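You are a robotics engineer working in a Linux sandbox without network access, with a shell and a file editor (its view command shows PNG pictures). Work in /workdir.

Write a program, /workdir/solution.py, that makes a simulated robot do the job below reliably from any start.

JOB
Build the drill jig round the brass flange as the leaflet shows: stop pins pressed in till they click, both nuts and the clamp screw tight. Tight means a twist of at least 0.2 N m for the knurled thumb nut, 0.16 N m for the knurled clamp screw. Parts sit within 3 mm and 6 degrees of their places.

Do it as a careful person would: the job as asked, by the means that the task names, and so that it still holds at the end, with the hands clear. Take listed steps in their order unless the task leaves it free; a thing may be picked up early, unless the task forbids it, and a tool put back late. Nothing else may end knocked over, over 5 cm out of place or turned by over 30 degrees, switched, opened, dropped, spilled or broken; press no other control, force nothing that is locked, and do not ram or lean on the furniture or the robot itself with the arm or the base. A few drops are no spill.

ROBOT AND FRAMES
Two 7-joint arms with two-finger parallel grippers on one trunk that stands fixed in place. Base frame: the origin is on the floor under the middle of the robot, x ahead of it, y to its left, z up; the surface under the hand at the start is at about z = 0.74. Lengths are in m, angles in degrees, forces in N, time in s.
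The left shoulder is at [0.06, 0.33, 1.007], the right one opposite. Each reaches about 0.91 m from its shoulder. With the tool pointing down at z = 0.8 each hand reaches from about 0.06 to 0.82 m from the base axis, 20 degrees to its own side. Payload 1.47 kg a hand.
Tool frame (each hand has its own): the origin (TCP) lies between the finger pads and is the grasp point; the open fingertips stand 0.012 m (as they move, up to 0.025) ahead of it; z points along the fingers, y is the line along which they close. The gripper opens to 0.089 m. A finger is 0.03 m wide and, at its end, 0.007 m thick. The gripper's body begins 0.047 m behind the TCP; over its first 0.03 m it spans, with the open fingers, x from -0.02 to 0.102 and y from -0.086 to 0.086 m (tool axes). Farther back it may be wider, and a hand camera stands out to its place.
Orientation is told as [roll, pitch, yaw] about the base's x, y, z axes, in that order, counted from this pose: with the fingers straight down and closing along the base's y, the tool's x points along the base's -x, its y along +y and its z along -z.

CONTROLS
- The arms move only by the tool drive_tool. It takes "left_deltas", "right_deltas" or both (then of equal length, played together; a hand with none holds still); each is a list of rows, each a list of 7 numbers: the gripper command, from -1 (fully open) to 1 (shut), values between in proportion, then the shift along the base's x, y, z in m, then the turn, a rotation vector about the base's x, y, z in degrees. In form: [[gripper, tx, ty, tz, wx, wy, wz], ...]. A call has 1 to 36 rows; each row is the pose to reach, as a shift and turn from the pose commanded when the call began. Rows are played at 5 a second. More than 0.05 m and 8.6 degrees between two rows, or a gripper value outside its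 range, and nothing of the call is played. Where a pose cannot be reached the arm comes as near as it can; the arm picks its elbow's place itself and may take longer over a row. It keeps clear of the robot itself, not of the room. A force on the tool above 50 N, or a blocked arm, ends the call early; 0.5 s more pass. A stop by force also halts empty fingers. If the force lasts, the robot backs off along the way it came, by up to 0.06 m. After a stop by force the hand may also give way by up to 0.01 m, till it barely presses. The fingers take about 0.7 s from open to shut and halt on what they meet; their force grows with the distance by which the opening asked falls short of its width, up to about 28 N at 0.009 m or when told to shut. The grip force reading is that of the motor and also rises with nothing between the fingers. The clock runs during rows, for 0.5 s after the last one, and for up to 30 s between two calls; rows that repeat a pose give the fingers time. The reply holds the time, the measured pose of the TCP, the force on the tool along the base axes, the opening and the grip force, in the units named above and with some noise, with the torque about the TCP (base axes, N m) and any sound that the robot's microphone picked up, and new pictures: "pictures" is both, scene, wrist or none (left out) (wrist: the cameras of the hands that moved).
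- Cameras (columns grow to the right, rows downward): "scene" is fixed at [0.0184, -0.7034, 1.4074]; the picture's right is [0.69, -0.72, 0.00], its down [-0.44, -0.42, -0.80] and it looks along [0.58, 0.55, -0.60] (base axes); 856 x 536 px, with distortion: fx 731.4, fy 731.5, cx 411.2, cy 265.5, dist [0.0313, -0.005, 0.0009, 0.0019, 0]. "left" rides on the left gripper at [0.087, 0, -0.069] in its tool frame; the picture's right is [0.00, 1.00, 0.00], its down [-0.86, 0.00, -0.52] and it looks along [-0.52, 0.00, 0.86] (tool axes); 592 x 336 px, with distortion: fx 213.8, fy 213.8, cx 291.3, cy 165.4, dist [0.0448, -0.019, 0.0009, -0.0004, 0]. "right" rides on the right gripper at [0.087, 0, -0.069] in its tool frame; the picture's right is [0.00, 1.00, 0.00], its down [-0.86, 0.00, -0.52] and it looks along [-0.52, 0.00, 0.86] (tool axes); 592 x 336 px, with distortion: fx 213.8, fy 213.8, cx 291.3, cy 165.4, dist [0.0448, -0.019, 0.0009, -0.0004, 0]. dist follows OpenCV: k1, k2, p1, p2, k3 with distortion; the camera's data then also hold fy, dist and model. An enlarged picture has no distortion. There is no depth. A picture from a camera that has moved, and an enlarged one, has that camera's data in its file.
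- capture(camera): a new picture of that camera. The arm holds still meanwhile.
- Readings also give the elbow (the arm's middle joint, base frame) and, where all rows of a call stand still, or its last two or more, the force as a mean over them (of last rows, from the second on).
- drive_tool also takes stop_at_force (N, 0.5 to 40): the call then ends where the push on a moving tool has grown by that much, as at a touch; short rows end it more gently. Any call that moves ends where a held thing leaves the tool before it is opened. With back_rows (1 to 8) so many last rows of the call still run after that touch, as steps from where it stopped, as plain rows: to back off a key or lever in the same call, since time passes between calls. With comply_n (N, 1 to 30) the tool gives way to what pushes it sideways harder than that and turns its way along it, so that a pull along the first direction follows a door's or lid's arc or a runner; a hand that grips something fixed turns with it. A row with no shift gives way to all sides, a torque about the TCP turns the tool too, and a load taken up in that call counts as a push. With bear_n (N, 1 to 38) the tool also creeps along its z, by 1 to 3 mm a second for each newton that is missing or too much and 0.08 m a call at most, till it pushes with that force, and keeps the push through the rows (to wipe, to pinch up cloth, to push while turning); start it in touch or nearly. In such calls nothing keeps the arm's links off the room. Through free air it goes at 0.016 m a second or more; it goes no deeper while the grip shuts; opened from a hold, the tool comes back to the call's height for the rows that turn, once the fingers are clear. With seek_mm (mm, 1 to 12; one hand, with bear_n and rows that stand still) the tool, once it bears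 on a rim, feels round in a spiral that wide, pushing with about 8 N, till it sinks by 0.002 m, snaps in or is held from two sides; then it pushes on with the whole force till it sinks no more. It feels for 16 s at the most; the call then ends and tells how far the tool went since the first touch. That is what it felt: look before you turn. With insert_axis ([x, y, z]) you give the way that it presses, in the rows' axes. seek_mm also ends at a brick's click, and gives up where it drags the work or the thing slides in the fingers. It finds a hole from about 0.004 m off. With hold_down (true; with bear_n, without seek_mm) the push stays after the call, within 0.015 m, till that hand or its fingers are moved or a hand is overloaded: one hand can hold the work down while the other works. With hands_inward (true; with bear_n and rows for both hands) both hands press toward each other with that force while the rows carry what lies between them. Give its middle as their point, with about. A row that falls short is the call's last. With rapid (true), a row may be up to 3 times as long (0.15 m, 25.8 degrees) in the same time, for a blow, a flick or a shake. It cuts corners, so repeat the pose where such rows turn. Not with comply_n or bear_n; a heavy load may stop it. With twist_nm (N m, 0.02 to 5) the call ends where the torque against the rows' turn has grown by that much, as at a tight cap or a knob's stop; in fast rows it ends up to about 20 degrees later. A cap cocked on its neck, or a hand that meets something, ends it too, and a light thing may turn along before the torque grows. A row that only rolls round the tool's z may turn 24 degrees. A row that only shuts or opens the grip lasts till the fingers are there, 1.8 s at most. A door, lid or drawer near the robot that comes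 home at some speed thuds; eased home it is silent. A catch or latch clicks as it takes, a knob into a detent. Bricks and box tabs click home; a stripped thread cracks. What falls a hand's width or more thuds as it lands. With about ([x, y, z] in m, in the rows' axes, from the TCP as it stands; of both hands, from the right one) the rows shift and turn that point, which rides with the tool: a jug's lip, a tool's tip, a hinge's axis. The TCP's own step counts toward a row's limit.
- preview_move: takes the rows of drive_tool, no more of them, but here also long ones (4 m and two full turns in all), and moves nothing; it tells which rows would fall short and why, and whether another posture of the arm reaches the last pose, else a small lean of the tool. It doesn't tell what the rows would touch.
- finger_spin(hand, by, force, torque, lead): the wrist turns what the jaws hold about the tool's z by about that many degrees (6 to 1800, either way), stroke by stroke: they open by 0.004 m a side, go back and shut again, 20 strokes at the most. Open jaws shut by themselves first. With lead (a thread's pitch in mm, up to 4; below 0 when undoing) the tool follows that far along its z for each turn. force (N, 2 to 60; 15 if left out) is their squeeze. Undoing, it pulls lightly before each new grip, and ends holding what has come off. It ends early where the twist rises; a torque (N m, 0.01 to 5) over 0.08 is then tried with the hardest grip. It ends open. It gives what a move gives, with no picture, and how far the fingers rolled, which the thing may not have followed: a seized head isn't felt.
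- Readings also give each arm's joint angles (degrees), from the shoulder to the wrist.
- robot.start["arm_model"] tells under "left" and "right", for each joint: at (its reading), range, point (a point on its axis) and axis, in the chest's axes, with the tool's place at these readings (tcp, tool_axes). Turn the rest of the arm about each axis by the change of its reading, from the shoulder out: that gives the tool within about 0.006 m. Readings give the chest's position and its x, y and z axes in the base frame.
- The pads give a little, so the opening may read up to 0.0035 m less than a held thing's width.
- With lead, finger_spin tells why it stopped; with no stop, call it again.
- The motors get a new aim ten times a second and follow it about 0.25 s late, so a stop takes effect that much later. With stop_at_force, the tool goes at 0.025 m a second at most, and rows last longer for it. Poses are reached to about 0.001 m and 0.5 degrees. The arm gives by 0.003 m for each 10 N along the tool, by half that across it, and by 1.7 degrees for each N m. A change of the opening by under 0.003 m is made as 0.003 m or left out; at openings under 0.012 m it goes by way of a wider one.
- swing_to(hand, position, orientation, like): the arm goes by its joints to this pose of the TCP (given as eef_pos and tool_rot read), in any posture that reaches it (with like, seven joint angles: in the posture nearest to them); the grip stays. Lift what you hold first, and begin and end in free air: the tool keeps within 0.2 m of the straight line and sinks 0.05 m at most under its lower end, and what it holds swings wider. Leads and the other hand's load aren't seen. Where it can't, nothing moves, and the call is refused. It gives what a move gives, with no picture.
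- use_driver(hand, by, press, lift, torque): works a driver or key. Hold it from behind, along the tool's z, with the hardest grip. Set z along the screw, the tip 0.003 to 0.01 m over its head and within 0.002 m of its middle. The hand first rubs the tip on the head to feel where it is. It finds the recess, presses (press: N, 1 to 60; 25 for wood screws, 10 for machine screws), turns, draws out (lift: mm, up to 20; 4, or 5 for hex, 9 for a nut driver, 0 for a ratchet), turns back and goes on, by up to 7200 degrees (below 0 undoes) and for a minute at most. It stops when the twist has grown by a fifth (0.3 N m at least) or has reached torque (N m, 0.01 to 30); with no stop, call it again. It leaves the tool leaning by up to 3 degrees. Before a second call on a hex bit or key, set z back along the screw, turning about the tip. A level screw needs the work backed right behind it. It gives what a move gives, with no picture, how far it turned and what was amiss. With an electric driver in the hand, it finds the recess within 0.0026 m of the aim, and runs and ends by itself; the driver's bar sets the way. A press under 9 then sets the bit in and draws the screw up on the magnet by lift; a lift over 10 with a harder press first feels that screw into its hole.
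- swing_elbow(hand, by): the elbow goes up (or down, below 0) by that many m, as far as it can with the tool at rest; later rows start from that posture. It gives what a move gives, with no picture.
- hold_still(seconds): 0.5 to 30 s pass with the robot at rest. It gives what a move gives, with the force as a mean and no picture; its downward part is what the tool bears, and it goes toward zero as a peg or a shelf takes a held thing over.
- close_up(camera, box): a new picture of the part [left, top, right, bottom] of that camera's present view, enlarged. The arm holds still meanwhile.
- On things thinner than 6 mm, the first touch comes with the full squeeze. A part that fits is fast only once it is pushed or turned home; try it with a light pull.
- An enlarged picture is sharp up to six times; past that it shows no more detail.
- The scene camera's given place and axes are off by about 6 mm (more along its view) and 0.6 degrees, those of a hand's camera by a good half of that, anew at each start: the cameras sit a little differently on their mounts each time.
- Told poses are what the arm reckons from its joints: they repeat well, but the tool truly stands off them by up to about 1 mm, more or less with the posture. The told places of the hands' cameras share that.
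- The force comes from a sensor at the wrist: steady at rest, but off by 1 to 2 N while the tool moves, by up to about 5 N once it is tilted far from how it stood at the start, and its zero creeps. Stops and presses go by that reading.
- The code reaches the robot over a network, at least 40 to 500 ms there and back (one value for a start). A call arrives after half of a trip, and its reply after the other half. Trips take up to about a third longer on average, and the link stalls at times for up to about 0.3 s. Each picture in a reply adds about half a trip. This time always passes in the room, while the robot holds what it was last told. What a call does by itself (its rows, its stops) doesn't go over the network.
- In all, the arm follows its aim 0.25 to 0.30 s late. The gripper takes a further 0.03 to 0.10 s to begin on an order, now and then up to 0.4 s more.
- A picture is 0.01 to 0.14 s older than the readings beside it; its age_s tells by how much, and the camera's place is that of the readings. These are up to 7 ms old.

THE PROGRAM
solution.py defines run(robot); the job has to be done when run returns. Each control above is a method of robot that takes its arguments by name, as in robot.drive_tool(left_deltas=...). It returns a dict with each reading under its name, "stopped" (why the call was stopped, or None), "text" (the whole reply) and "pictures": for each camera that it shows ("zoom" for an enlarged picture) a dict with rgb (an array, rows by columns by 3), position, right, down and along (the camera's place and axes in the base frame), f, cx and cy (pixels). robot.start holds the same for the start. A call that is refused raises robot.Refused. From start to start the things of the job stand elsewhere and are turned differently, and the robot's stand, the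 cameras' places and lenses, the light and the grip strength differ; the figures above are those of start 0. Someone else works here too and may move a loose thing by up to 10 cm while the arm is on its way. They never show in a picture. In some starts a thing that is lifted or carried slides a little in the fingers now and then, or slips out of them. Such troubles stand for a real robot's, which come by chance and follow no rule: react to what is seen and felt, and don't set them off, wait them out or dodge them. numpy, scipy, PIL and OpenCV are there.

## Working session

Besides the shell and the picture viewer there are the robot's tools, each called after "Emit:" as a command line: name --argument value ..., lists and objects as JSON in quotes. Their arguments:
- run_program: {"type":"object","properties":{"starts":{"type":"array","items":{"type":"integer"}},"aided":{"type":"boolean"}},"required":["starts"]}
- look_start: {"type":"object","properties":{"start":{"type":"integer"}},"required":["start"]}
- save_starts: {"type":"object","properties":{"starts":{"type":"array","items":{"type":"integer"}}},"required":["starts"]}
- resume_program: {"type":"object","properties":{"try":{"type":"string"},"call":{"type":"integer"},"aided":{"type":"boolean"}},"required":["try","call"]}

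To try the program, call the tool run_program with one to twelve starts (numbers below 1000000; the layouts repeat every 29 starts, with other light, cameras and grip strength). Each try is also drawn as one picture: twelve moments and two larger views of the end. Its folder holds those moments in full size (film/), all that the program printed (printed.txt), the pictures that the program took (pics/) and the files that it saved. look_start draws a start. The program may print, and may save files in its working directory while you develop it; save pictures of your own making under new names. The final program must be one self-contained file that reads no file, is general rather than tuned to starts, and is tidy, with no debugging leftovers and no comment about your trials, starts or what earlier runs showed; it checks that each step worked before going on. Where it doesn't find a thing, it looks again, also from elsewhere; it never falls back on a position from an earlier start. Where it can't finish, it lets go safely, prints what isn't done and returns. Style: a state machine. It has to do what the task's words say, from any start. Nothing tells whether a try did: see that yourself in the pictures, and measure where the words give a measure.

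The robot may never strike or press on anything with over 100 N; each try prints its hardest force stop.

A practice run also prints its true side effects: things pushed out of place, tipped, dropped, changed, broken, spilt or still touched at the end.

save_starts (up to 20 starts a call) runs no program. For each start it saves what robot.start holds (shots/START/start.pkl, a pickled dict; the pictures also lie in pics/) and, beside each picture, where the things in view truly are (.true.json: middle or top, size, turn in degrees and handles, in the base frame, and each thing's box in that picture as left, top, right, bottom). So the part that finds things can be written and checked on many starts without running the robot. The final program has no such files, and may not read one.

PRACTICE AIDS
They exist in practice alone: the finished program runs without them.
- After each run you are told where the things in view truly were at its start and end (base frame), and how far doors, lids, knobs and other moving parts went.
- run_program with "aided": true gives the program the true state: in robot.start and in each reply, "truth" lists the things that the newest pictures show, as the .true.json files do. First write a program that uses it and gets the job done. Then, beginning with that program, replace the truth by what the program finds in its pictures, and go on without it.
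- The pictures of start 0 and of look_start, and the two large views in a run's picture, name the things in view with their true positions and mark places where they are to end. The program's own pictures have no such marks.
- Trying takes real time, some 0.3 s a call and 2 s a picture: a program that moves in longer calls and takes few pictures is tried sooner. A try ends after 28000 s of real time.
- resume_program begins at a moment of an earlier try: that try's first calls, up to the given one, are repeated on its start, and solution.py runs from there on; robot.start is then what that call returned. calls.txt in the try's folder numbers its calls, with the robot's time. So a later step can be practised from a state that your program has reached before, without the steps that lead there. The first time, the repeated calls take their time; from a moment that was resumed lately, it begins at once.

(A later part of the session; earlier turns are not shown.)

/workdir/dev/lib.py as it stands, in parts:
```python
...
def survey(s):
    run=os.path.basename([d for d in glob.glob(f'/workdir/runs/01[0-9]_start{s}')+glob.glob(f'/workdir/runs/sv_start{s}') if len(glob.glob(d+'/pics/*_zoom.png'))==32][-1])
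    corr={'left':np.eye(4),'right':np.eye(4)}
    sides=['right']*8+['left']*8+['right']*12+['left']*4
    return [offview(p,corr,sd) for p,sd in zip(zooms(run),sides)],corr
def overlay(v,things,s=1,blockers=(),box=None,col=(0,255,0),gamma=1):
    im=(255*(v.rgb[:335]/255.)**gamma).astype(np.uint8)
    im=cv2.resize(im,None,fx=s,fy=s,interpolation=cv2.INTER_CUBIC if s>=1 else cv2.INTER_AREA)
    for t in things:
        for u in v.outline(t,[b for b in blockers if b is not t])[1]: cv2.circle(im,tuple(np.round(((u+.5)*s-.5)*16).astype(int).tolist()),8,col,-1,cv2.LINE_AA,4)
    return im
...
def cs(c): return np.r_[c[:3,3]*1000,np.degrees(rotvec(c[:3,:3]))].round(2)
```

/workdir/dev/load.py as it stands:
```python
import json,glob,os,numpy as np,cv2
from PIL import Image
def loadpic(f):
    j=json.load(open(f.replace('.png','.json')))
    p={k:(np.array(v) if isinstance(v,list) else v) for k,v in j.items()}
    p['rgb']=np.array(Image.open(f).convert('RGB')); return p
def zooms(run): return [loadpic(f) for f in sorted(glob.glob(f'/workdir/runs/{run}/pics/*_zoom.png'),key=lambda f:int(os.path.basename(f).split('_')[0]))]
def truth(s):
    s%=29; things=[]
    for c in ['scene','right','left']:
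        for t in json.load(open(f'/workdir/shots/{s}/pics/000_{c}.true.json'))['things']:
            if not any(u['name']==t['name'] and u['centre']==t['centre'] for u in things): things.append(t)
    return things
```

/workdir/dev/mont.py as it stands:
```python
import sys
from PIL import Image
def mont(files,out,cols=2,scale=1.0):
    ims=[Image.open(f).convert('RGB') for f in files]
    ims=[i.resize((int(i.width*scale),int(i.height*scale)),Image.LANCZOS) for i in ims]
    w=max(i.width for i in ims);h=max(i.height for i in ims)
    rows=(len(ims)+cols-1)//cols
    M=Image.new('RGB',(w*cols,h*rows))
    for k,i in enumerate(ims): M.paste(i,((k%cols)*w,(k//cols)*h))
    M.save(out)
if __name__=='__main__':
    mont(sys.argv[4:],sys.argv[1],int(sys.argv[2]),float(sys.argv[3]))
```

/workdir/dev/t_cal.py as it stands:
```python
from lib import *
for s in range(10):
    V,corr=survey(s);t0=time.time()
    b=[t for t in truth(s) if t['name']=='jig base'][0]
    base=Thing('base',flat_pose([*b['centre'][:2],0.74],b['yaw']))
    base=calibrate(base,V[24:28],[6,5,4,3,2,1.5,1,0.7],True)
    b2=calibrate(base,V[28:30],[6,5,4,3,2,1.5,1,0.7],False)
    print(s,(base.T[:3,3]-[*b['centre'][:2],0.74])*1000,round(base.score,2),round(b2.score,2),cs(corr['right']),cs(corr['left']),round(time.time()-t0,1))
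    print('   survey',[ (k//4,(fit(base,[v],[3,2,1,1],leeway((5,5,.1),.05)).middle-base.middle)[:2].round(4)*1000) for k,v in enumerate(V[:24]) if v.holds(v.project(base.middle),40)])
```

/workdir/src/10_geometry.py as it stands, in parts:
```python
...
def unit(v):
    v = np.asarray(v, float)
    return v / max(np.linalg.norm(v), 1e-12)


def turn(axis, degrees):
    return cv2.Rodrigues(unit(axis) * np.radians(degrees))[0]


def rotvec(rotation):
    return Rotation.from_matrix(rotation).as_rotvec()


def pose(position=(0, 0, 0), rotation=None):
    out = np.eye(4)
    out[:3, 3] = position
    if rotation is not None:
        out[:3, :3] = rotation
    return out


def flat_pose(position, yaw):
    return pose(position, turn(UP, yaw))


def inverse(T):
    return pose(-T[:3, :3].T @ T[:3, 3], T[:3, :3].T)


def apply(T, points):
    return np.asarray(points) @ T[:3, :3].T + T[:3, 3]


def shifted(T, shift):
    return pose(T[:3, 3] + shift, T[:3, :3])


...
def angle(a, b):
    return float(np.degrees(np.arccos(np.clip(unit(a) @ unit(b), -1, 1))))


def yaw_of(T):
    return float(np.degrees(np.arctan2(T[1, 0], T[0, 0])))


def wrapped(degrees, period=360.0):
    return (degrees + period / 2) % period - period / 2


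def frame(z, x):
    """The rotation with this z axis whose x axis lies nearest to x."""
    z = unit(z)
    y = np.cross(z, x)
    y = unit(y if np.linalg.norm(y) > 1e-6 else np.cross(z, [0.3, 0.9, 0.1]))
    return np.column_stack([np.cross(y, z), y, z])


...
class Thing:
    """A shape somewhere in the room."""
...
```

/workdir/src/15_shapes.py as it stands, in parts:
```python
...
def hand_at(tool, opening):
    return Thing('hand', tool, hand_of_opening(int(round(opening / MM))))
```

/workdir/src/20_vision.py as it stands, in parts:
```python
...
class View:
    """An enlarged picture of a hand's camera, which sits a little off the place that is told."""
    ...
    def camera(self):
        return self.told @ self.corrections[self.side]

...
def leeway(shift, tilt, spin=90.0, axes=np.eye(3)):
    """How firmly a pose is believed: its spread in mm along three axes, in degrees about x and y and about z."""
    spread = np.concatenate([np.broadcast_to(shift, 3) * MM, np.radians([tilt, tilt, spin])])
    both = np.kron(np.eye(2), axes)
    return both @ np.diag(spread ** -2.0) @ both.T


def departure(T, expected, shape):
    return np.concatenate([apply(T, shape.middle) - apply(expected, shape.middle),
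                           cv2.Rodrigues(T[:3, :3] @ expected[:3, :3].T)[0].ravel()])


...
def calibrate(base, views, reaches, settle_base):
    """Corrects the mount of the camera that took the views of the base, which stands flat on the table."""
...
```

```bash
cd /workdir; sed -i 's/return np.where((near < far) \& (far > 0), near, np.inf)/return np.where((near < far) \& (near > 0), near, np.inf)/' src/10_geometry.py; cd dev;  python t_cal.py | sed 's/array//g'
```

```text
0 [ 0.065 -0.184 -0.048] 0.79 0.77 [ 1.02  3.43 -7.04  0.28 -0.14 -0.13] [ 1.06  1.43  0.54  0.19 -0.06  0.17] 0.7
   survey [(0, ([-0.2,  0.6])), (5, ([-0.1,  0.3]))]
1 [-0.374  0.105 -0.031] 0.77 0.74 [-1.08  2.34 -4.23 -0.49 -0.16 -0.05] [-0.47  1.35  2.33  0.27  0.28 -0.24] 0.8
   survey [(0, ([-0.8,  0.1])), (5, ([ 0.1, -0.1]))]
2 [ 0.185  0.317 -0.006] 0.8 0.74 [ 0.18  0.54 -0.63 -0.1   0.12  0.08] [ 2.5   1.46  2.69  0.36  0.1  -0.05] 0.7
   survey [(0, ([0. , 0.1])), (5, ([-0.1, -0. ]))]
3 [-0.105 -0.329 -0.004] 0.76 0.79 [-5.03 -0.52 -2.28 -0.41 -0.01  0.21] [-1.61  0.98 -5.72  0.1  -0.05 -0.3 ] 0.7
   survey [(0, ([0.6, 1.7])), (3, ([-0.2,  0.3])), (5, ([1.1, 0.7]))]
4 [ 1.047 -0.366 -0.009] 0.69 0.54 [-1.3  -0.17 -3.5  -0.02 -0.03  0.03] [ 1.17  2.34  6.41  0.13  0.18 -0.29] 0.6
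   survey [(0, ([-2.4, -2. ])), (5, ([-0.5, -1.3]))]
5 [-0.857  0.329  0.015] 0.79 0.66 [-3.47 -1.5   0.82 -0.13 -0.09  0.09] [ 4.25  4.65 -2.97 -0.05 -0.13  0.36] 0.7
   survey [(0, ([ 0.8, -1.9])), (3, ([-1.8, -0.5]))]
6 [-0.247  0.134 -0.013] 0.76 0.74 [-4.45  2.35  1.3   0.05  0.14  0.28] [ 0.16  3.4  -0.04  0.03 -0.37  0.18] 0.8
   survey [(0, ([ 0.4, -0.2])), (3, ([-0.8,  0.7])), (5, ([-0.6, -0.1]))]
7 [-0.486 -0.116 -0.001] 0.71 0.77 [ 2.7   1.04  2.41 -0.16  0.32  0.08] [ 2.21 -1.06  4.02 -0.    0.1  -0.21] 0.7
   survey [(0, ([-0.1, -0.3])), (5, ([-0.5,  0.2]))]
8 [ 0.125  0.346 -0.024] 0.77 0.7 [-2.76  2.24 -2.3   0.4  -0.06  0.09] [ 2.78  3.22 -0.36  0.35  0.09 -0.31] 0.7
   survey [(0, ([-1.4, -1. ])), (3, ([0.6, 0.8])), (5, ([-0.6,  0.2]))]
9 [ 0.385 -0.081 -0.011] 0.81 0.75 [ 1.96  0.6  -2.03 -0.24  0.03 -0.07] [ 0.7  -0.41  3.83  0.   -0.13  0.1 ] 0.8
   survey [(0, ([-0.3, -0.2])), (3, ([0.7, 0.8])), (5, ([-0.1, -0.3]))]
```

```bash
cd /workdir; python - <<'E'
import pickle
s=pickle.load(open('shots/0/start.pkl','rb'))
print(s.keys());m=s['arm_model'];print(m.keys());print(m['right'])
E
tail -1 runs/010_start0/log.txt | cut -c1-1200; grep -l "out of\|short" runs/010_start*/log.txt | head -3; head -6 runs/010_start5/log.txt | cut -c1-300
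```

```text
dict_keys(['stopped', 'text', 'clock', 'left_eef_pos', 'left_tool_rot', 'left_ft_force', 'left_moment', 'left_gripper_width', 'left_grip_force', 'left_joint angles', 'left_elbow', 'right_eef_pos', 'right_tool_rot', 'right_ft_force', 'right_moment', 'right_gripper_width', 'right_grip_force', 'right_joint angles', 'right_elbow', 'chest position', 'chest axes', 'pictures', 'arm_model'])
dict_keys(['left', 'right'])
{'at': [-57.64, -36.09, 37.47, 125.6, 21.09, 84.85, 152.14], 'range': [[-175.0, 175.0], [-116.0, 118.0], [-175.0, 175.0], [-3.0, 181.0], [-175.0, 175.0], [-95.0, 178.0], [-175.0, 175.0]], 'point': [[0.06, -0.33, 0.0], [0.06, -0.33, 0.0], [-0.0324, -0.1842, 0.2368], [0.0126, -0.1955, 0.2613], [0.333, -0.3333, 0.3024], [0.333, -0.3333, 0.3024], [0.4002, -0.3688, 0.2054]], 'axis': [[0.0, 0.0, 1.0], [0.8447, 0.5352, 0.0], [-0.3153, 0.4976, 0.8081], [0.4072, 0.8401, -0.3584], [0.8805, -0.4653, -0.0902], [0.4672, 0.8841, 0.0], [-0.0004, 0.0002, -1.0]], 'slides': [False, False, False, False, False, False, False], 'tcp': [0.4001, -0.3688, 0.0556], 'tool_axes': [[-1.0, 0.0, 0.0004], [0.0, 1.0, 0.0002], [-0.0004, 0.0002, -1.0]]}
{'stopped': None, 'text': 'left hand would fall short: row 2, 3 (row 2: joint 7 at its end (1 is at the shoulder); short by 0.292 m and 0.0 degrees; another posture of the arm reaches the last pose)', 'left hand would fall short': 'row 2, 3 (row 2: joint 7 at its end (1 is at the shoulder); short by 0.292 m and 0.0 degrees; another posture of the arm reaches the last pose)', 'truth': [{'name': 'jig base', 'centre': [0.545, -0.233, 0.78], 'size': [0.17, 0.1, 0.08], 'yaw': -90.0, 'tilt': 0, 'foot_top_z': [0.74, 0.82]}, {'name': 'rest bar', 'centre': [0.579, 0.038, 0.748], 'size': [0.04, 0.01, 0.016], 'yaw': -175.0, 'tilt': 0, 'foot_top_z':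 [0.74, 0.756]}, {'name': 'spacer pillar', 'centre': [0.611, -0.039, 0.778], 'size': [0.02, 0.02, 0.04], 'yaw': -87.0, 'tilt': 0, 'foot_top_z': [0.758, 0.798]}, {'name': 'thick washer', 'centre': [0.496, -0.388, 0.774], 'size': [0.024, 0.024, 0.004], 'yaw': -91.0, 'tilt': 0, 'foot_top_z': [0.772, 0.776]}, {'name': 'rest bar', 'centre': [0.656, -0.119, 0.748], 'size': [0.04, 0.01, 0.016], 'yaw': -62.0, 'tilt': 0, 'foot_top_z': [0.74, 0.756]}, {'name': 'spacer pillar', 'centre': [0.413, -0.077, 0.76], 'size': [0.02, 0.02, 0.04], 'yaw': 79.0, 'tilt': 0
runs/010_start0/log.txt
runs/010_start1/log.txt
runs/010_start2/log.txt
 30.9 [0.5956, -0.1833, 0.8834] [0.1, 0.1, 14.9] F [0.0, -0.2, 0.2] M [0.03, -0.01, 0.0] w 0.0888 0.0 None [] dt 3.4
 33.4 [0.5958, -0.1833, 0.8825] [0.1, 0.2, 53.0] F [0.3, -0.7, 0.1] M [0.09, 0.02, 0.01] w 0.0888 0.2 None ['right hand out of reach, approached as far as the arm can: row 6 (row 6: joint 7 at its end (1 is at the shoulder); short by 0.0 m and 7.0 degrees)'] dt 2.5
 34.9 [0.5948, -0.1829, 0.8836] [0.1, 0.2, 53.0] F [0.1, -0.1, 0.1] M [0.02, 0.01, 0.0] w 0.0888 0.0 None ['right hand out of reach, approached as far as the arm can: row 1 (row 1: joint 7 at its end (1 is at the shoulder); short by 0.0 m and 8.0 degrees)'] dt 1.5
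 39.8 [0.5956, -0.1831, 0.8823] [-0.2, -0.2, -75.0] F [0.1, -0.1, -0.1] M [0.02, 0.02, 0.0] w 0.0888 0.2 None [] dt 5.6
 48.2 [0.5082, -0.0999, 0.9297] [-0.1, 0.0, -8.8] F [-0.4, -0.2, 0.0] M [0.03, -0.05, 0.0] w 0.0888 0.0 None [] dt 4.6
 52.3 [0.5081, -0.0997, 0.9299] [0.2, 0.0, -72.9] F [-0.6, 0.0, -0.4] M [-0.01, -0.09, 0.0] w 0.0888 0.0 None ['left hand out of reach, approached as far as the arm can: row 9 (row 9: joint 7 at its end (1 is at the shoulder); short by 0.0 m and 8.0 degrees)'] dt 4.8
```

```bash
cd /workdir; python - <<'E'
import pickle
for k in range(0,32,2):
    s=pickle.load(open(f'shots/{k}/start.pkl','rb'))
    print(k,s['left_eef_pos'],s['left_joint angles'],s['right_eef_pos'],s['right_joint angles'],s['chest position'][2],s['left_tool_rot'][2],s['right_tool_rot'][2])
E
grep -c "out of reach" runs/010_start*/log.txt
```

```text
0 [0.4572, 0.0713, 1.0441] [29.1, -1.1, 3.9, 105.5, 0.1, 75.6, -147.0] [0.4002, -0.3687, 1.0625] [-57.6, -36.1, 37.5, 125.6, 21.1, 84.8, 152.1] 1.0069 0.0 0.0
2 [0.46, -0.0453, 0.9746] [35.1, 15.1, 9.1, 96.9, -2.5, 68.3, -135.1] [0.4141, -0.4787, 1.0735] [-74.6, -26.2, 41.0, 117.5, 16.9, 83.2, 141.2] 1.007 0.0 0.1
4 [0.5566, 0.0235, 1.0031] [8.0, 24.2, 30.6, 82.6, -12.4, 76.6, -140.6] [0.4678, -0.4161, 0.9863] [-81.7, -25.3, 61.3, 124.3, 23.3, 70.0, 148.6] 1.0071 0.1 0.1
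6 [0.4583, 0.07, 0.9837] [28.4, 0.5, 4.8, 113.5, -0.1, 65.9, -146.7] [0.4708, -0.308, 1.0389] [66.4, -24.2, -53.1, 118.0, -19.6, 77.8, -159.8] 1.0069 0.1 0.0
8 [0.3831, 0.08, 1.063] [46.9, -13.8, -8.1, 115.5, -2.0, 78.2, -140.5] [0.4291, -0.318, 1.0276] [-65.1, -39.1, 51.1, 126.2, 29.7, 82.0, 154.3] 1.007 0.0 0.0
10 [0.388, 0.0522, 1.089] [36.1, -9.5, 3.7, 107.2, 0.7, 82.1, -140.3] [0.4745, -0.3986, 1.0808] [-59.7, -16.4, 43.1, 110.1, 11.2, 82.2, 160.7] 1.007 0.0 0.0
12 [0.448, 0.1163, 1.0387] [27.2, -7.0, 1.6, 112.8, 0.2, 74.2, -151.3] [0.3585, -0.2922, 1.0899] [72.6, -51.5, -38.5, 125.3, -29.5, 98.1, -138.3] 1.0072 0.0 0.1
14 [0.5222, 0.0106, 1.0277] [13.5, 18.2, 25.9, 85.6, -8.2, 78.0, -140.0] [0.4487, -0.4575, 0.9921] [-73.1, -20.0, 49.1, 125.5, 16.1, 68.7, 148.2] 1.0072 0.1 0.1
16 [0.3856, 0.0679, 1.058] [40.0, -11.9, -1.0, 114.7, -0.2, 77.3, -141.0] [0.4131, -0.2094, 1.0209] [79.1, -33.6, -48.2, 127.1, -24.9, 77.9, -138.3] 1.0072 0.0 0.0
18 [0.3896, -0.031, 1.0812] [42.9, 2.2, 4.8, 95.6, -0.2, 82.4, -132.3] [0.3994, -0.4195, 1.04] [-61.0, -32.8, 36.1, 128.5, 18.9, 79.3, 147.0] 1.0071 -0.1 0.0
20 [0.4471, 0.1187, 1.0379] [52.2, -8.0, -22.0, 113.3, -3.1, 74.1, -148.8] [0.4394, -0.3229, 1.0047] [69.0, -37.0, -54.4, 127.9, -30.2, 77.7, -152.2] 1.0071 0.0 0.2
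22 [0.3908, 0.0248, 1.0925] [39.5, -5.4, 3.0, 102.4, 0.3, 83.0, -137.5] [0.3757, -0.3168, 1.092] [65.7, -46.9, -39.3, 123.2, -27.7, 95.7, -146.5] 1.007 0.0 0.0
24 [0.4534, 0.0938, 1.0313] [28.6, -3.9, 2.3, 110.7, 0.1, 73.2, -149.0] [0.4276, -0.3005, 1.0479] [62.5, -33.3, -44.7, 123.9, -23.0, 81.8, -153.8] 1.007 0.1 0.2
26 [0.4598, 0.0489, 1.0169] [29.5, 2.2, 5.7, 106.1, -0.2, 71.7, -144.8] [0.4189, -0.3312, 1.0697] [-64.5, -38.9, 45.9, 121.3, 26.8, 88.1, 153.2] 1.007 -0.1 0.1
28 [0.4627, 0.0247, 1.006] [24.6, 5.7, 13.2, 103.8, -1.5, 70.7, -141.8] [0.4429, -0.4143, 1.0621] [-67.7, -25.7, 44.6, 117.9, 17.9, 81.5, 151.0] 1.0071 -0.1 0.1
30 [0.3906, 0.0287, 1.0671] [37.1, -6.3, 4.9, 107.4, 0.5, 78.9, -138.1] [0.4811, -0.4043, 1.0131] [-58.9, -13.8, 44.6, 119.4, 10.2, 70.8, 161.4] 1.0069 0.0 0.0
runs/010_start0/log.txt:2
runs/010_start1/log.txt:2
runs/010_start2/log.txt:2
runs/010_start3/log.txt:2
runs/010_start4/log.txt:2
runs/010_start5/log.txt:4
runs/010_start6/log.txt:4
runs/010_start7/log.txt:4
runs/010_start8/log.txt:2
runs/010_start9/log.txt:2
```

```bash
cd /workdir
cat > src/40_arm.py <<'E'

# ---------------------------------------------------------------- the arms

DOWN = np.diag([-1.0, 1.0, -1.0])
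LENS = pose((0.087, 0, -0.069), np.array([[0, 1, 0], [-0.856, 0, -0.517], [-0.517, 0, 0.856]]).T)
SHUT = 0.0


class Trouble(Exception):
    """A step has not gone as planned."""


def facing_down(position, yaw):
    return pose(position, turn(UP, yaw) @ DOWN)


class Chain:
    """An arm's joints, as the robot describes them."""

    def __init__(self, model, chest):
        self.at, self.limits = np.array(model['at']), np.array(model['range'])
        self.points, self.axes = apply(chest, model['point']), np.array(model['axis']) @ chest[:3, :3].T
        self.tool = chest @ pose(model['tcp'], frame(model['tool_axes'][2], model['tool_axes'][0]))
        self.shoulder = self.points[0]

    def forward(self, joints):
        T, points, axes = np.eye(4), [], []
        for point, axis, degrees in zip(self.points, self.axes, joints - self.at):
            points.append(apply(T, point))
            axes.append(T[:3, :3] @ axis)
            R = turn(axis, degrees)
            T = T @ pose(point - R @ point, R)
        return T @ self.tool, np.array(points), np.array(axes)

    def bearing(self, position):
        return np.degrees(np.arctan2(position[1] - self.shoulder[1], position[0] - self.shoulder[0]))

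    def solve(self, tool):
        """The joint angles, elbow up, that reach a pose with room to spare; None if there are none."""
        wrist = tool[:3, 3] - 0.247 * tool[:3, 2]
        if not 0.25 < np.linalg.norm(wrist - self.shoulder) < 0.715:
            return None
        joints = np.array([self.bearing(wrist) * self.axes[0][2], 20, 0, 85, 0, 75, 0], float)
        free = [0, 1, 3, 4, 5, 6]
        for _ in range(25):
            T, points, axes = self.forward(joints)
            tilt = np.cross(T[:3, 2], tool[:3, 2])
            roll = np.arctan2(T[:3, 1] @ tool[:3, 0], T[:3, 0] @ tool[:3, 0])
            error = np.concatenate([tool[:3, 3] - T[:3, 3], 0.25 * (tilt + roll * T[:3, 2])])
            if np.abs(error).max() < 5e-4:
                joints[6] = wrapped(joints[6])
                easy = joints[3] > 42 and joints[5] > 12 and abs(joints[4]) < 120 and abs(joints[6]) < 160
                return joints if easy and (np.abs(joints - self.limits.mean(1)) < np.ptp(self.limits, 1) / 2 - 8).all() \
                    else None
            slopes = np.hstack([np.cross(axes, T[:3, 3] - points), 0.25 * axes])[free].T
            step = np.degrees(np.linalg.solve(slopes.T @ slopes + 1e-4 * np.eye(6), slopes.T @ error))
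            step[:5] *= min(1.0, 30 / max(np.abs(step[:5]).max(), 1e-9))
            joints[free] += step
            joints[3] = max(joints[3], 30)
        return None


def blend(a, b, share, roll=0.0):
    """A pose between two others; the tool rolls about its z the way round that is nearest to `roll` degrees."""
    swing = unit(np.cross(a[:3, 2], b[:3, 2])) * np.radians(angle(a[:3, 2], b[:3, 2]))
    left = (cv2.Rodrigues(swing)[0] @ a[:3, :3]).T @ b[:3, :3]
    roll += wrapped(yaw_of(left) - roll)
    return pose(a[:3, 3] + share * (b[:3, 3] - a[:3, 3]),
                cv2.Rodrigues(swing * share)[0] @ a[:3, :3] @ turn(UP, roll * share))


def between(a, b, step, roll=0.0):
    """Evenly spaced poses that lead from one pose to another, short enough to be rows."""
    turning = 100 * np.degrees(np.linalg.norm(rotvec(blend(a, b, 0.01, roll)[:3, :3] @ a[:3, :3].T)))
    count = int(max(1, np.ceil(np.linalg.norm(b[:3, 3] - a[:3, 3]) / step), np.ceil(turning / 8)))
    return [blend(a, b, (k + 1) / count, roll) for k in range(count)]


class Arm:
    """One arm with its hand and camera. `load` is what it holds, placed in the tool's frame."""

    def __init__(self, rig, side):
        self.rig, self.side, self.load = rig, side, None
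        start = rig.robot.start
        chest = pose(start['chest position'], np.array(start['chest axes']).T)
        self.chain = Chain(start['arm_model'][side], chest)
        self.asked = self.opening

    def read(self, name):
        return np.array(self.rig.reading[f'{self.side}_{name}'], float)

    @property
    def tool(self):
        return pose(self.read('eef_pos'), Rotation.from_euler('xyz', self.read('tool_rot'), True).as_matrix() @ DOWN)

    @property
    def opening(self):
        return float(self.read('gripper_width'))

    @property
    def joints(self):
        return self.read('joint angles')

    @property
    def force(self):
        return self.read('ft_force')

    @property
    def hand(self):
        return hand_at(self.tool, self.opening)

    @property
    def held(self):
        return self.load.at(self.tool @ self.load.T)

    def rows(self, poses, origin):
        grip = float(np.clip(1 - 2 * self.asked / FULL_OPENING, -1, 1))
        return {self.side + '_deltas': [[grip, *(T[:3, 3] - origin[:3, 3]).tolist(),
                                         *np.degrees(rotvec(T[:3, :3] @ origin[:3, :3].T)).tolist()] for T in poses]}

    def drive(self, poses, **options):
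        """Plays the poses as rows. Returns why the robot stopped on the way, if it did."""
        origin = self.tool
        for k in range(0, len(poses), 36):
            part = poses[k:k + 36]
            reply = self.rig.call('drive_tool', pictures='none', **self.rows(part, origin), **options)
            if reply['stopped']:
                return reply['stopped']
            if 'out of reach' in reply['text']:
                return 'out of reach'
            origin = part[-1]
        return None

    def can_drive(self, poses):
        every = int(np.ceil(len(poses) / 36))
        reply = self.rig.robot.preview_move(**self.rows(poses[::-1][::every][::-1], self.tool))
        return 'fall short' not in reply['text']

    def slide(self, goal, step=0.02, **options):
        return self.drive(between(self.tool, goal, step) + [goal], **options)

    def grip(self, opening):
        self.asked = opening
        self.drive([self.tool] * 2)

    def zoom(self, points, margin=0.0):
        """An enlarged picture that shows the points with a margin round them."""
        local = apply(inverse(self.tool @ LENS), points)
        pixels = 213.8 * local[:, :2] / np.maximum(local[:, 2:], 0.02) + (291.3, 165.4)
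        whole = np.array([592.0, 336.0])
        span = np.ptp(pixels, 0) + 2 * 213.8 * margin / max(local[:, 2].mean(), 0.02)
        half = whole / 2 * np.clip((span / whole).max(), 1 / 6, 0.9)
        middle = np.clip((pixels.min(0) + pixels.max(0)) / 2, half, whole - half)
        return self.close_up([*(middle - half), *(middle + half)])

    def close_up(self, box):
        reply = self.rig.call('close_up', camera=self.side, box=[float(v) for v in box])
        return View(reply['pictures']['zoom'], self.rig.corrections, self.side, self.hand)


class Rig:
    """The robot with its newest readings."""

    def __init__(self, robot):
        self.robot, self.reading = robot, robot.start
        self.corrections = {'left': np.eye(4), 'right': np.eye(4)}
        self.left, self.right = Arm(self, 'left'), Arm(self, 'right')

    def call(self, control, **arguments):
        try:
            reply = getattr(self.robot, control)(**arguments)
        except self.robot.Refused as refusal:
            raise Trouble(f'{control} was refused: {refusal}') from refusal
        if 'right_eef_pos' in reply:
            self.reading = reply
        return reply
E
cat > dev/t_ik.py <<'E'
from lib import *
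import pickle,types
for k in (0,6):
    s=pickle.load(open(f'/workdir/shots/{k}/start.pkl','rb'))
    rig=Rig(types.SimpleNamespace(start=s))
    for arm in(rig.left,rig.right):
        print(arm.side,np.abs(arm.chain.forward(arm.joints)[0]-arm.tool).max(),arm.chain.axes[6]@arm.tool[:3,2])
        for T in [facing_down([0.545,-0.233,0.78],180),facing_down([0.545,-0.233,0.78],90),facing_down([0.75,-0.3,0.78],180),pose([0.4,-0.05,0.9],frame([0,-1,0],[0,0,1])),pose([0.4,-0.05,0.9],frame([0,-1,-1],[0,0,1])),pose([0.88,0.09,0.77],frame([1,0,-1],[0,0,1]))]:
            t=time.time();q=arm.chain.solve(T);print('  ',q,round(time.time()-t,4))
E
cd dev; python t_ik.py
```

```text
left 0.0006233749483105065 -1.0
   None 0.0
   None 0.0
   None 0.0
   None 0.0024
   [  40.016    2.483    0.     135.342   75.723   33.972 -113.056] 0.0021
   None 0.0039
right 0.0018036486996775465 1.0
   [ 11.288  21.507   0.    123.003  -0.007  35.488  11.29 ] 0.0023
   [ 11.296  21.51    0.    122.997  -0.007  35.491 101.298] 0.0023
   [ 2.476 57.532  0.    60.618 -0.009 61.831  2.473] 0.0013
   [ 60.547  61.257   0.     64.778 -43.836 134.762 145.938] 0.0013
   [ 53.469  26.762   0.     96.641 -24.993  94.881 150.078] 0.0012
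   None 0.0
left 0.0020294887388208776 -1.0
   None 0.0
   None 0.0
   None 0.0
   None 0.0051
   [  40.02     2.519    0.     135.31    75.723   33.983 -113.055] 0.0038
   None 0.002
right 0.0005200718384685461 1.0
   [ 11.276  21.473   0.    123.033   0.002  35.486  11.291] 0.0011
   [ 11.275  21.476   0.    123.027   0.002  35.488 101.29 ] 0.0023
   [ 2.459 57.514  0.    60.629 -0.004 61.832  2.475] 0.0023
   [ 60.54   61.249   0.     64.784 -43.825 134.763 145.95 ] 0.0033
   [ 53.463  26.735   0.     96.664 -24.987  94.881 150.089] 0.0025
   None 0.0
```

```bash
cd /workdir; cat > dev/ex.py <<'E'
from lib import *
class Ex:
    def __init__(s,robot):
        sys.stdout=open('log.txt','w',buffering=1);s.rig=Rig(robot);s.L,s.R=s.rig.left,s.rig.right;s.n=0
    def show(s,a,tag=''):
        r=s.rig.reading
        extra=[l for l in r['text'].split('\n') if not l.startswith(('left_','right_','chest','clock','left joints','right joints'))]
        print(tag,r['clock'],a.read('eef_pos').tolist(),a.read('tool_rot'),'F',a.force,'M',a.read('moment'),'w',a.opening,a.read('grip_force'),a.joints.round().astype(int),r['stopped'],extra)
    def swing(s,a,T):
        q=a.chain.solve(T)
        s.rig.call('swing_to',hand=a.side,position=T[:3,3].tolist(),orientation=Rotation.from_matrix(T[:3,:3]@DOWN).as_euler('xyz',True).tolist(),like=q.tolist());s.show(a,'swing')
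    def go(s,a,T,step=0.04,tag='go',**k):
        q=a.chain.solve(T);roll=0 if q is None else (q[6]-a.joints[6])*(1 if a.side=='right' else -1)
        a.drive(between(a.tool,T,step,roll)+[T],**k);s.show(a,tag)
    def save(s,v,things):
        Image.fromarray(overlay(v,things,blockers=things)).save(f'o{s.n:02d}.png');s.n+=1
    def cal(s,B,yaw):
        s.swing(s.L,facing_down([0.3,0.25,1.0],170));s.swing(s.R,facing_down([0.4,-0.33,1.0],180))
        base=Thing('base',flat_pose([*B,0.74],yaw));V=[]
        for y in(75,150,225,300):
            s.go(s.R,facing_down([*B,0.885],y));V.append(s.R.zoom(base.skin,0.01))
        base=calibrate(base,V,[6,5,4,3,2,1.5,1,0.7],True)
        s.go(s.R,facing_down([0.35,-0.4,0.95],180));V=[]
        for y in(30,70):
            s.go(s.L,facing_down([0.46,-0.1,0.93],y));V.append(s.L.zoom(base.skin,0.01))
        calibrate(base,V,[6,5,4,3,2,1.5,1,0.7],False)
        print(base.T[:3,3],base.score,{k:cs(v) for k,v in s.rig.corrections.items()})
        import pickle;pickle.dump((base.T,s.rig.corrections),open('/workdir/tmp/state.pkl','wb'))
        return base
def lying(p,yaw,kind,tilt=90):
    R=turn(UP,yaw)@turn([0,1,0],tilt);return Thing(kind,pose(np.array(p)-R@SHAPES[kind].middle,R))
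def back(T,d): return shifted(T,-d*T[:3,2])
E
cat > solution.py <<'E'
import sys; sys.path.insert(0,'/workdir/dev')
from ex import *
def run(robot):
    x=Ex(robot);L,R=x.L,x.R
    base=x.cal([0.545,-0.233],-90)
    pin=lying([0.44,-0.145,0.746],158,'pin')
    G=lambda pin:pose(apply(pin.T,[0,0,0.005])+[0,0,0.025-0.005],frame([0,0,-1],-pin.axis))
    L.asked=0.05;x.go(L,back(G(pin),0.09))
    v=L.zoom(pin.skin,0.012);pin=fit(pin,[v],[4,3,2,1,0.6,0.4],leeway((5,5,0.3),10));x.save(v,[pin]);print(pin.middle,pin.axis,pin.score)
    L.asked=0.026;x.go(L,back(G(pin),0.03));x.go(L,G(pin),0.01,stop_at_force=6);L.grip(0);x.show(L,'grip')
    L.load=pin.at(inverse(L.tool)@pin.T)
    x.go(L,shifted(L.tool,[0,0,0.08]))
    v=L.zoom(L.held.skin,0.01);p=fit(L.held,[v],[2,1,0.6,0.4],leeway(1,5));x.save(v,[p]);print(departure(p.T,L.held.T,p.shape)*1000,p.score)
    # V pose: pin axis toward the right arm, 45 deg up
    ax=unit([0,-1,1]);TL=pose([0.42,-0.05,0.9],frame([0,-1,-1],-ax))
    print(L.chain.solve(TL))
    x.go(L,TL)
    H=L.held
    GR=pose(apply(H.T,[0,0,0.023+0.025]),frame(-H.axis,[1,0,0]));print(R.chain.solve(GR))
    R.asked=0.04;x.go(R,back(GR,0.07))
    v=R.zoom(H.skin,0.015);p=fit(H,[v],[3,2,1,0.6,0.4],leeway(1.5,3),[L.hand]);x.save(v,[p,]);print(departure(p.T,H.T,p.shape)*1000,p.score)
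    GR=pose(apply(p.T,[0,0,0.023+0.025]),frame(-p.axis,[1,0,0]))
    print(robot.preview_move(**R.rows([GR],R.tool))['text'])
    R.asked=0.026;x.go(R,back(GR,0.02),0.02);x.go(R,GR,0.005,stop_at_force=6);x.rig.call('capture',camera='scene');x.rig.call('capture',camera='left')
    R.grip(0);x.show(R,'grip');x.show(L)
    R.load=p.at(inverse(R.tool)@p.T)
    L.grip(0.03);x.show(R);x.go(L,back(L.tool,0.05));x.go(L,facing_down([0.3,0.25,1.0],120))
    seat=base.T@pose([0.02,0.0349,0.008])
    def aim(seat):
        T=seat@flat_pose([0,0,0],0);Rr=frame([0,0,-1],base.T[:3,:3]@[-1,0,0]);ax=R.load.axis
        Rr=Rr@turn(np.cross(ax,[0,0,-1]),angle(ax,[0,0,-1]))
        return pose(seat[:3,3]-Rr@R.load.T[:3,3],Rr)
    x.go(R,shifted(aim(seat),[0,0,0.08]));x.go(R,shifted(aim(seat),[0,0,0.016]))
    for k in range(2):
        V=[R.zoom(R.held.skin,0.012),R.zoom(base.skin,0.0)]
        p=fit(R.held,V[:1],[2,1,0.6,0.4],leeway((1,0.3,1),3,axes=R.tool[:3,:3]));base=fit(base,V,[1.5,1,0.6,0.4],leeway(1,0.1,1),[p]);x.save(V[0],[p,base])
        print(departure(p.T,R.held.T,p.shape)*1000,p.score,base.T[:3,3],base.score)
        R.load=p.at(inverse(R.tool)@p.T);seat=base.T@pose([0.02,0.0349,0.008])
        x.go(R,shifted(aim(seat),[0,0,0.013]))
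    for k in range(14):
        R.drive([shifted(R.tool,[0,0,-0.0015])]*3);x.show(R,'press %.1f'%((R.held.T[2,3]-seat[2,3])*1000))
        if abs(R.force[2])>38: break
    R.grip(0.025);x.go(R,shifted(R.tool,[0,0,0.05]))
    p=Thing('pin',seat);v=R.zoom(p.skin,0.015);p=fit(p,[v],[3,2,1,.6,.4],leeway((.2,.2,3),1),[base]);x.save(v,[p,base]);print(departure(p.T,seat,p.shape)*1000)
E
```

```text
(no output)
```

Emit:
run_program --starts '[0]'

```text
start 0: the program ran to its end; ended at 94 s after 59 calls; force stops 0; side effects: none; picture: runs/011_start0/film.png
truly, at the start (base frame, m): jig base middle [0.545, -0.233, 0.78], turned -90.0 degrees; rest bar middle [0.579, 0.038, 0.748], turned -175.0 degrees; spacer pillar middle [0.611, -0.039, 0.778], turned -87.0 degrees; thick washer middle [0.496, -0.388, 0.774], turned -91.0 degrees; rest bar middle [0.656, -0.119, 0.748], turned -62.0 degrees; spacer pillar middle [0.413, -0.077, 0.76], turned 79.0 degrees; thick washer middle [0.494, -0.448, 0.774], turned -91.0 degrees; centre spigot middle [0.735, -0.128, 0.752], turned 180.0 degrees; brass flange middle [0.493, -0.065, 0.766], turned -23.0 degrees; clamp pad middle [0.523, 0.065, 0.747], turned -178.0 degrees; drill bush middle [0.647, -0.341, 0.749], turned 31.0 degrees; drill bush middle [0.39, -0.201, 0.754], turned 39.0 degrees; drill bush middle [0.64, -0.509, 0.754], turned -85.0 degrees; drill bush middle [0.461, -0.294, 0.754], turned 20.0 degrees; bush plate middle [0.712, -0.237, 0.761], turned -100.0 degrees; stop pin middle [0.44, -0.145, 0.746], turned -22.0 degrees
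truly, at the end (base frame, m): jig base middle [0.545, -0.233, 0.78], turned -90.0 degrees; rest bar middle [0.579, 0.038, 0.748], turned -175.0 degrees; spacer pillar middle [0.611, -0.039, 0.778], turned -87.0 degrees; thick washer middle [0.496, -0.388, 0.774], turned -91.0 degrees; rest bar middle [0.656, -0.119, 0.748], turned -62.0 degrees; spacer pillar middle [0.413, -0.077, 0.76], turned 79.0 degrees; thick washer middle [0.494, -0.448, 0.774], turned -91.0 degrees; centre spigot middle [0.735, -0.128, 0.752], turned 180.0 degrees; brass flange middle [0.493, -0.065, 0.766], turned -23.0 degrees; clamp pad middle [0.523, 0.065, 0.747], turned -178.0 degrees; drill bush middle [0.647, -0.341, 0.749], turned 31.0 degrees; drill bush middle [0.39, -0.201, 0.754], turned 39.0 degrees; drill bush middle [0.64, -0.509, 0.754], turned -85.0 degrees; drill bush middle [0.461, -0.294, 0.754], turned 20.0 degrees; bush plate middle [0.712, -0.237, 0.761], turned -100.0 degrees; stop pin middle [0.58, -0.252, 0.771], turned 179.0 degrees
```

```bash
cd /workdir; d=$(ls -d runs/0*_start0 | tail -1); cut -c1-330 $d/log.txt; python dev/mont.py tmp/a.png 3 0.8 $d/o*.png $(ls $d/pics/*_scene.png | tail -1) $(ls $d/pics/*_left.png | tail -1)
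```

```text
swing 3.9 [0.2998, 0.2502, 1.0001] [ -0.1   0.1 169.9] F [0.3 0.  0.4] M [0.   0.05 0.  ] w 0.0889 0.1 [ 18 -46   1 149   0  77   8] None []
swing 7.8 [0.3999, -0.3304, 0.9996] [  -0.1    0.1 -180. ] F [-0.3  0.3  0. ] M [-0.03 -0.07  0.01] w 0.0889 0.0 [  0 -27   0 137   0  70   0] None []
go 11.5 [0.5448, -0.2327, 0.8852] [ 0.4  0.  75.2] F [0.2 0.6 0.2] M [-0.1   0.03  0.01] w 0.0889 0.1 [ -2  11  14 118  -3  52 118] None []
go 14.7 [0.5453, -0.2335, 0.8851] [ -0.3  -0.2 150. ] F [ 0.1  0.3 -0.2] M [-0.04  0.01  0.01] w 0.0889 0.0 [ -8  11  20 119  -4  51  44] None []
go 17.8 [0.5446, -0.2324, 0.8853] [   0.     0.1 -135.2] F [0.  0.2 0.1] M [-0.04 -0.03  0.01] w 0.0889 0.0 [-13  11  26 119  -6  51 -29] None []
go 21.0 [0.5451, -0.2333, 0.885] [  0.1   0.1 -59.9] F [-0.4  0.2 -0.2] M [-0.01 -0.07  0.01] w 0.0889 0.1 [ -23   12   36  119   -9   52 -102] None []
go 25.9 [0.3502, -0.3997, 0.9499] [  0.   -0.2 179.9] F [-0.3  0.   0.3] M [ 0.01 -0.07  0.  ] w 0.0889 0.1 [-40 -37  24 150  15  66 -27] None []
go 30.4 [0.46, -0.1003, 0.9303] [ 0.1 -0.1 30.1] F [ 0.7  0.5 -0.1] M [-0.08  0.1   0.  ] w 0.0889 0.0 [  40   25    9   91   -4   65 -100] None []
go 32.5 [0.4604, -0.0997, 0.9296] [ 0.1  0.  70. ] F [-0.4  0.4  0.3] M [-0.06 -0.05  0.01] w 0.0889 0.1 [ 46  24   2  91  -1  65 -62] None []
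[ 0.545 -0.233  0.74 ] 0.7962293351511744 {'left': array([0.8 , 1.73, 0.2 , 0.24, 0.13, 0.23]), 'right': array([ 0.98,  3.24, -7.01,  0.21, -0.15, -0.13])}
go 36.3 [0.4527, -0.1508, 0.8559] [ -0.1   0.  158.1] F [0.2 0.6 0.1] M [-0.09  0.03  0.01] w 0.05 0.1 [ 60  36 -12  86   8  59  24] None []
[ 0.44  -0.145  0.746] [-0.93   0.368 -0.005] 0.8386026943618421
go 38.1 [0.4533, -0.1492, 0.7958] [ -0.1  -0.1 158.5] F [0.1 0.5 0.4] M [-0.08  0.02  0.  ] w 0.0259 0.0 [ 59  41 -11  89   9  52  24] None []
go 40.2 [0.4522, -0.1513, 0.7664] [ -0.1  -0.1 158.5] F [0.2 0.6 0.3] M [-0.09  0.03 -0.01] w 0.0259 0.1 [ 59  44 -10  89   9  49  24] None []
grip 41.5 [0.4523, -0.1512, 0.7664] [ -0.1  -0.1 158.5] F [0.3 0.7 0.4] M [-0.09  0.03  0.  ] w 0.0119 27.8 [ 59  44 -10  89   9  49  24] None []
go 42.9 [0.4529, -0.1512, 0.8463] [  0.    0.2 158.5] F [ 0.4  0.4 -0.1] M [-0.07  0.06  0.01] w 0.0119 28.5 [ 59  36 -11  87   7  57  25] None []
[-0.08  -0.529  0.463  9.048  2.171 16.186] 0.5300829361984465
[ 37.967   5.022   0.    132.219  73.869  35.457  67.382]
go 47.4 [0.4195, -0.0501, 0.8999] [  0.  -45.2 -90. ] F [0.7 0.2 0. ] M [ 0.    0.06 -0.08] w 0.0119 27.9 [ 47   5 -10 132  75  36  67] None []
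[ 16.381  -8.631   0.    144.011  62.662  49.99  -28.493]
go 49.8 [0.4177, -0.1447, 0.965] [-45.2   0.2 179.9] F [-0.1 -0.4  0. ] M [ 0.04 -0.07  0.03] w 0.0396 0.0 [-22 -18  26 142  60  67 -28] None []
[  1.218  -0.108   0.225   3.091   1.971 -21.012] 0.8938112369355391
every row is in reach
go 51.9 [0.4193, -0.1089, 0.93] [-45.6   0.4 179.3] F [ 0.1  0.1 -0.4] M [ 0.04 -0.04  0.05] w 0.0256 0.1 [-19 -13  31 144  66  58 -30] None []
go 53.9 [0.4198, -0.0947, 0.9158] [-45.2   0.8 179.3] F [-0.2 -0.2 -0.3] M [ 0.06 -0.07  0.02] w 0.0256 0.1 [-17 -11  32 144  68  54 -31] None []
grip 56.0 [0.4198, -0.0948, 0.9159] [-45.2   0.8 179.4] F [-0.2  0.1 -0.2] M [-0.01 -0.05  0.01] w 0.0115 27.9 [-17 -11  32 144  68  54 -31] None []
 56.0 [0.4198, -0.0502, 0.9002] [  0.1 -45.2 -90.1] F [ 0.5  0.6 -0.1] M [ 0.02  0.02 -0.04] w 0.0115 28.2 [ 47   5 -10 132  75  36  67] None []
 57.2 [0.4198, -0.0949, 0.9158] [-45.2   0.8 179.3] F [-0.2 -0.2 -0.2] M [ 0.04 -0.07  0.03] w 0.0115 27.9 [-17 -11  32 144  68  54 -31] None []
go 58.6 [0.4198, -0.0142, 0.9356] [  0.1 -45.2 -90.1] F [0.4 0.5 0. ] M [-0.06  0.03 -0.04] w 0.0295 0.1 [ 45  -3 -12 136  66  40  72] None []
go 63.5 [0.2999, 0.2501, 0.9995] [ -0.1   0.2 120. ] F [0.3 0.3 0.1] M [-0.04  0.04  0.01] w 0.0295 0.1 [ 46 -50 -20 149 -16  80 -24] None []
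go 67.0 [0.5795, -0.2531, 0.8759] [  0.2   0.  -90.1] F [-0.2  0.3 -0.1] M [-0.05 -0.04  0.01] w 0.0115 27.6 [-20  18  30 112 -12  52 -73] None []
go 68.3 [0.5795, -0.2519, 0.8114] [  0.1   0.  -90.1] F [-0.2  0.5  0. ] M [-0.06 -0.04  0.01] w 0.0115 28.1 [-18  25  28 115 -17  44 -70] None []
[ -0.086   0.292   0.125  -6.162  -2.102 203.922] 0.7446866824769511 [ 0.545 -0.233  0.74 ] 0.8020012138003164
go 70.2 [0.5806, -0.2532, 0.8091] [ -0.2   0.3 -89.6] F [-0.5  0.2 -0.1] M [-0.02 -0.08  0.  ] w 0.0115 28.3 [-18  26  28 114 -16  44 -71] None []
[  -0.138    0.217    0.374   -1.174    0.057 -375.828] 0.741084116820711 [ 0.545 -0.233  0.74 ] 0.7874707858719107
go 72.1 [0.5796, -0.2538, 0.8081] [  0.2   0.7 -90.1] F [-0.3  0.3  0.1] M [-0.04 -0.05  0.  ] w 0.0115 27.7 [-18  26  28 115 -16  43 -71] None []
press 11.4 73.4 [0.5796, -0.2538, 0.8068] [  0.2   0.7 -90.1] F [-0.3 -0.2  0.1] M [ 0.04 -0.05  0.01] w 0.0115 27.5 [-18  26  28 115 -16  43 -71] None []
press 10.4 74.7 [0.5797, -0.2536, 0.8058] [  0.2   0.7 -90.1] F [-0.1  0.   0.2] M [ 0.01 -0.02  0.  ] w 0.0115 28.3 [-18  26  28 115 -16  43 -70] None []
press 9.1 76.0 [0.5801, -0.2536, 0.8045] [  0.2   0.7 -90.1] F [0.  0.2 2.9] M [-0.02 -0.01  0.  ] w 0.0115 27.2 [-18  26  28 115 -16  43 -70] None []
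press 9.0 77.3 [0.5801, -0.2535, 0.8044] [  0.2   0.7 -90.1] F [-1.   0.   5.1] M [-0.03  0.02  0.  ] w 0.0115 27.9 [-18  26  28 115 -16  43 -70] None []
press 8.6 78.6 [0.5801, -0.2531, 0.804] [  0.2   0.7 -90.1] F [-2.6 -0.1  8.6] M [0.   0.08 0.  ] w 0.0115 28.2 [-18  26  28 115 -16  43 -70] None []
press 8.6 79.9 [0.58, -0.2531, 0.804] [  0.3   0.7 -90.1] F [-2.7  0.2 10.5] M [-0.02  0.07  0.  ] w 0.0115 27.9 [-18  26  28 115 -16  43 -70] None []
press 8.6 81.2 [0.5803, -0.253, 0.804] [  0.1   0.6 -90.1] F [-4.7 -0.8 13. ] M [-0.06  0.16  0.  ] w 0.0115 27.7 [-18  26  28 115 -17  43 -70] None []
press 8.6 82.5 [0.5803, -0.253, 0.804] [  0.2   0.6 -90.1] F [-5.4 -0.5 16.2] M [-0.02  0.16  0.  ] w 0.0115 28.0 [-18  26  28 115 -17  43 -70] None []
press 8.5 83.9 [0.5804, -0.253, 0.8039] [  0.2   0.6 -90.1] F [-6.2 -0.6 18.2] M [-0.03  0.21  0.  ] w 0.0115 28.3 [-18  26  28 115 -17  43 -70] None []
press 4.6 85.2 [0.5801, -0.253, 0.8] [  0.2   0.7 -90.1] F [-4.1  0.  14.1] M [-0.06  0.15  0.02] w 0.0115 28.4 [-18  26  27 115 -17  42 -70] None []
press 4.5 86.5 [0.5801, -0.253, 0.7999] [  0.2   0.6 -90.1] F [-5.  -0.2 16. ] M [-0.07  0.2   0.01] w 0.0115 28.2 [-18  26  27 115 -17  42 -70] None []
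press 4.4 87.8 [0.5804, -0.2529, 0.7998] [  0.2   0.6 -90.1] F [-6.1 -0.4 19.4] M [-0.11  0.28  0.01] w 0.0119 28.5 [-18  27  27 115 -17  42 -70] None []
press 3.7 89.1 [0.5803, -0.2527, 0.7991] [  0.1   0.6 -90.1] F [-7.  -0.5 20.6] M [-0.06  0.28  0.01] w 0.0119 28.2 [-18  27  27 115 -17  42 -70] None []
press 2.1 90.4 [0.5803, -0.2517, 0.7975] [  0.1   0.7 -90.1] F [-7.1 -0.1 20.7] M [-0.02  0.31  0.01] w 0.0119 27.8 [-17  27  27 115 -17  42 -70] None []
go 93.8 [0.5799, -0.2537, 0.8376] [  0.2   0.7 -90.2] F [0. 0. 0.] M [0.02 0.   0.  ] w 0.0248 0.0 [-19  22  29 114 -14  47 -72] None []
[  0.109  -0.005   2.682 -27.068  14.119 220.298]
```

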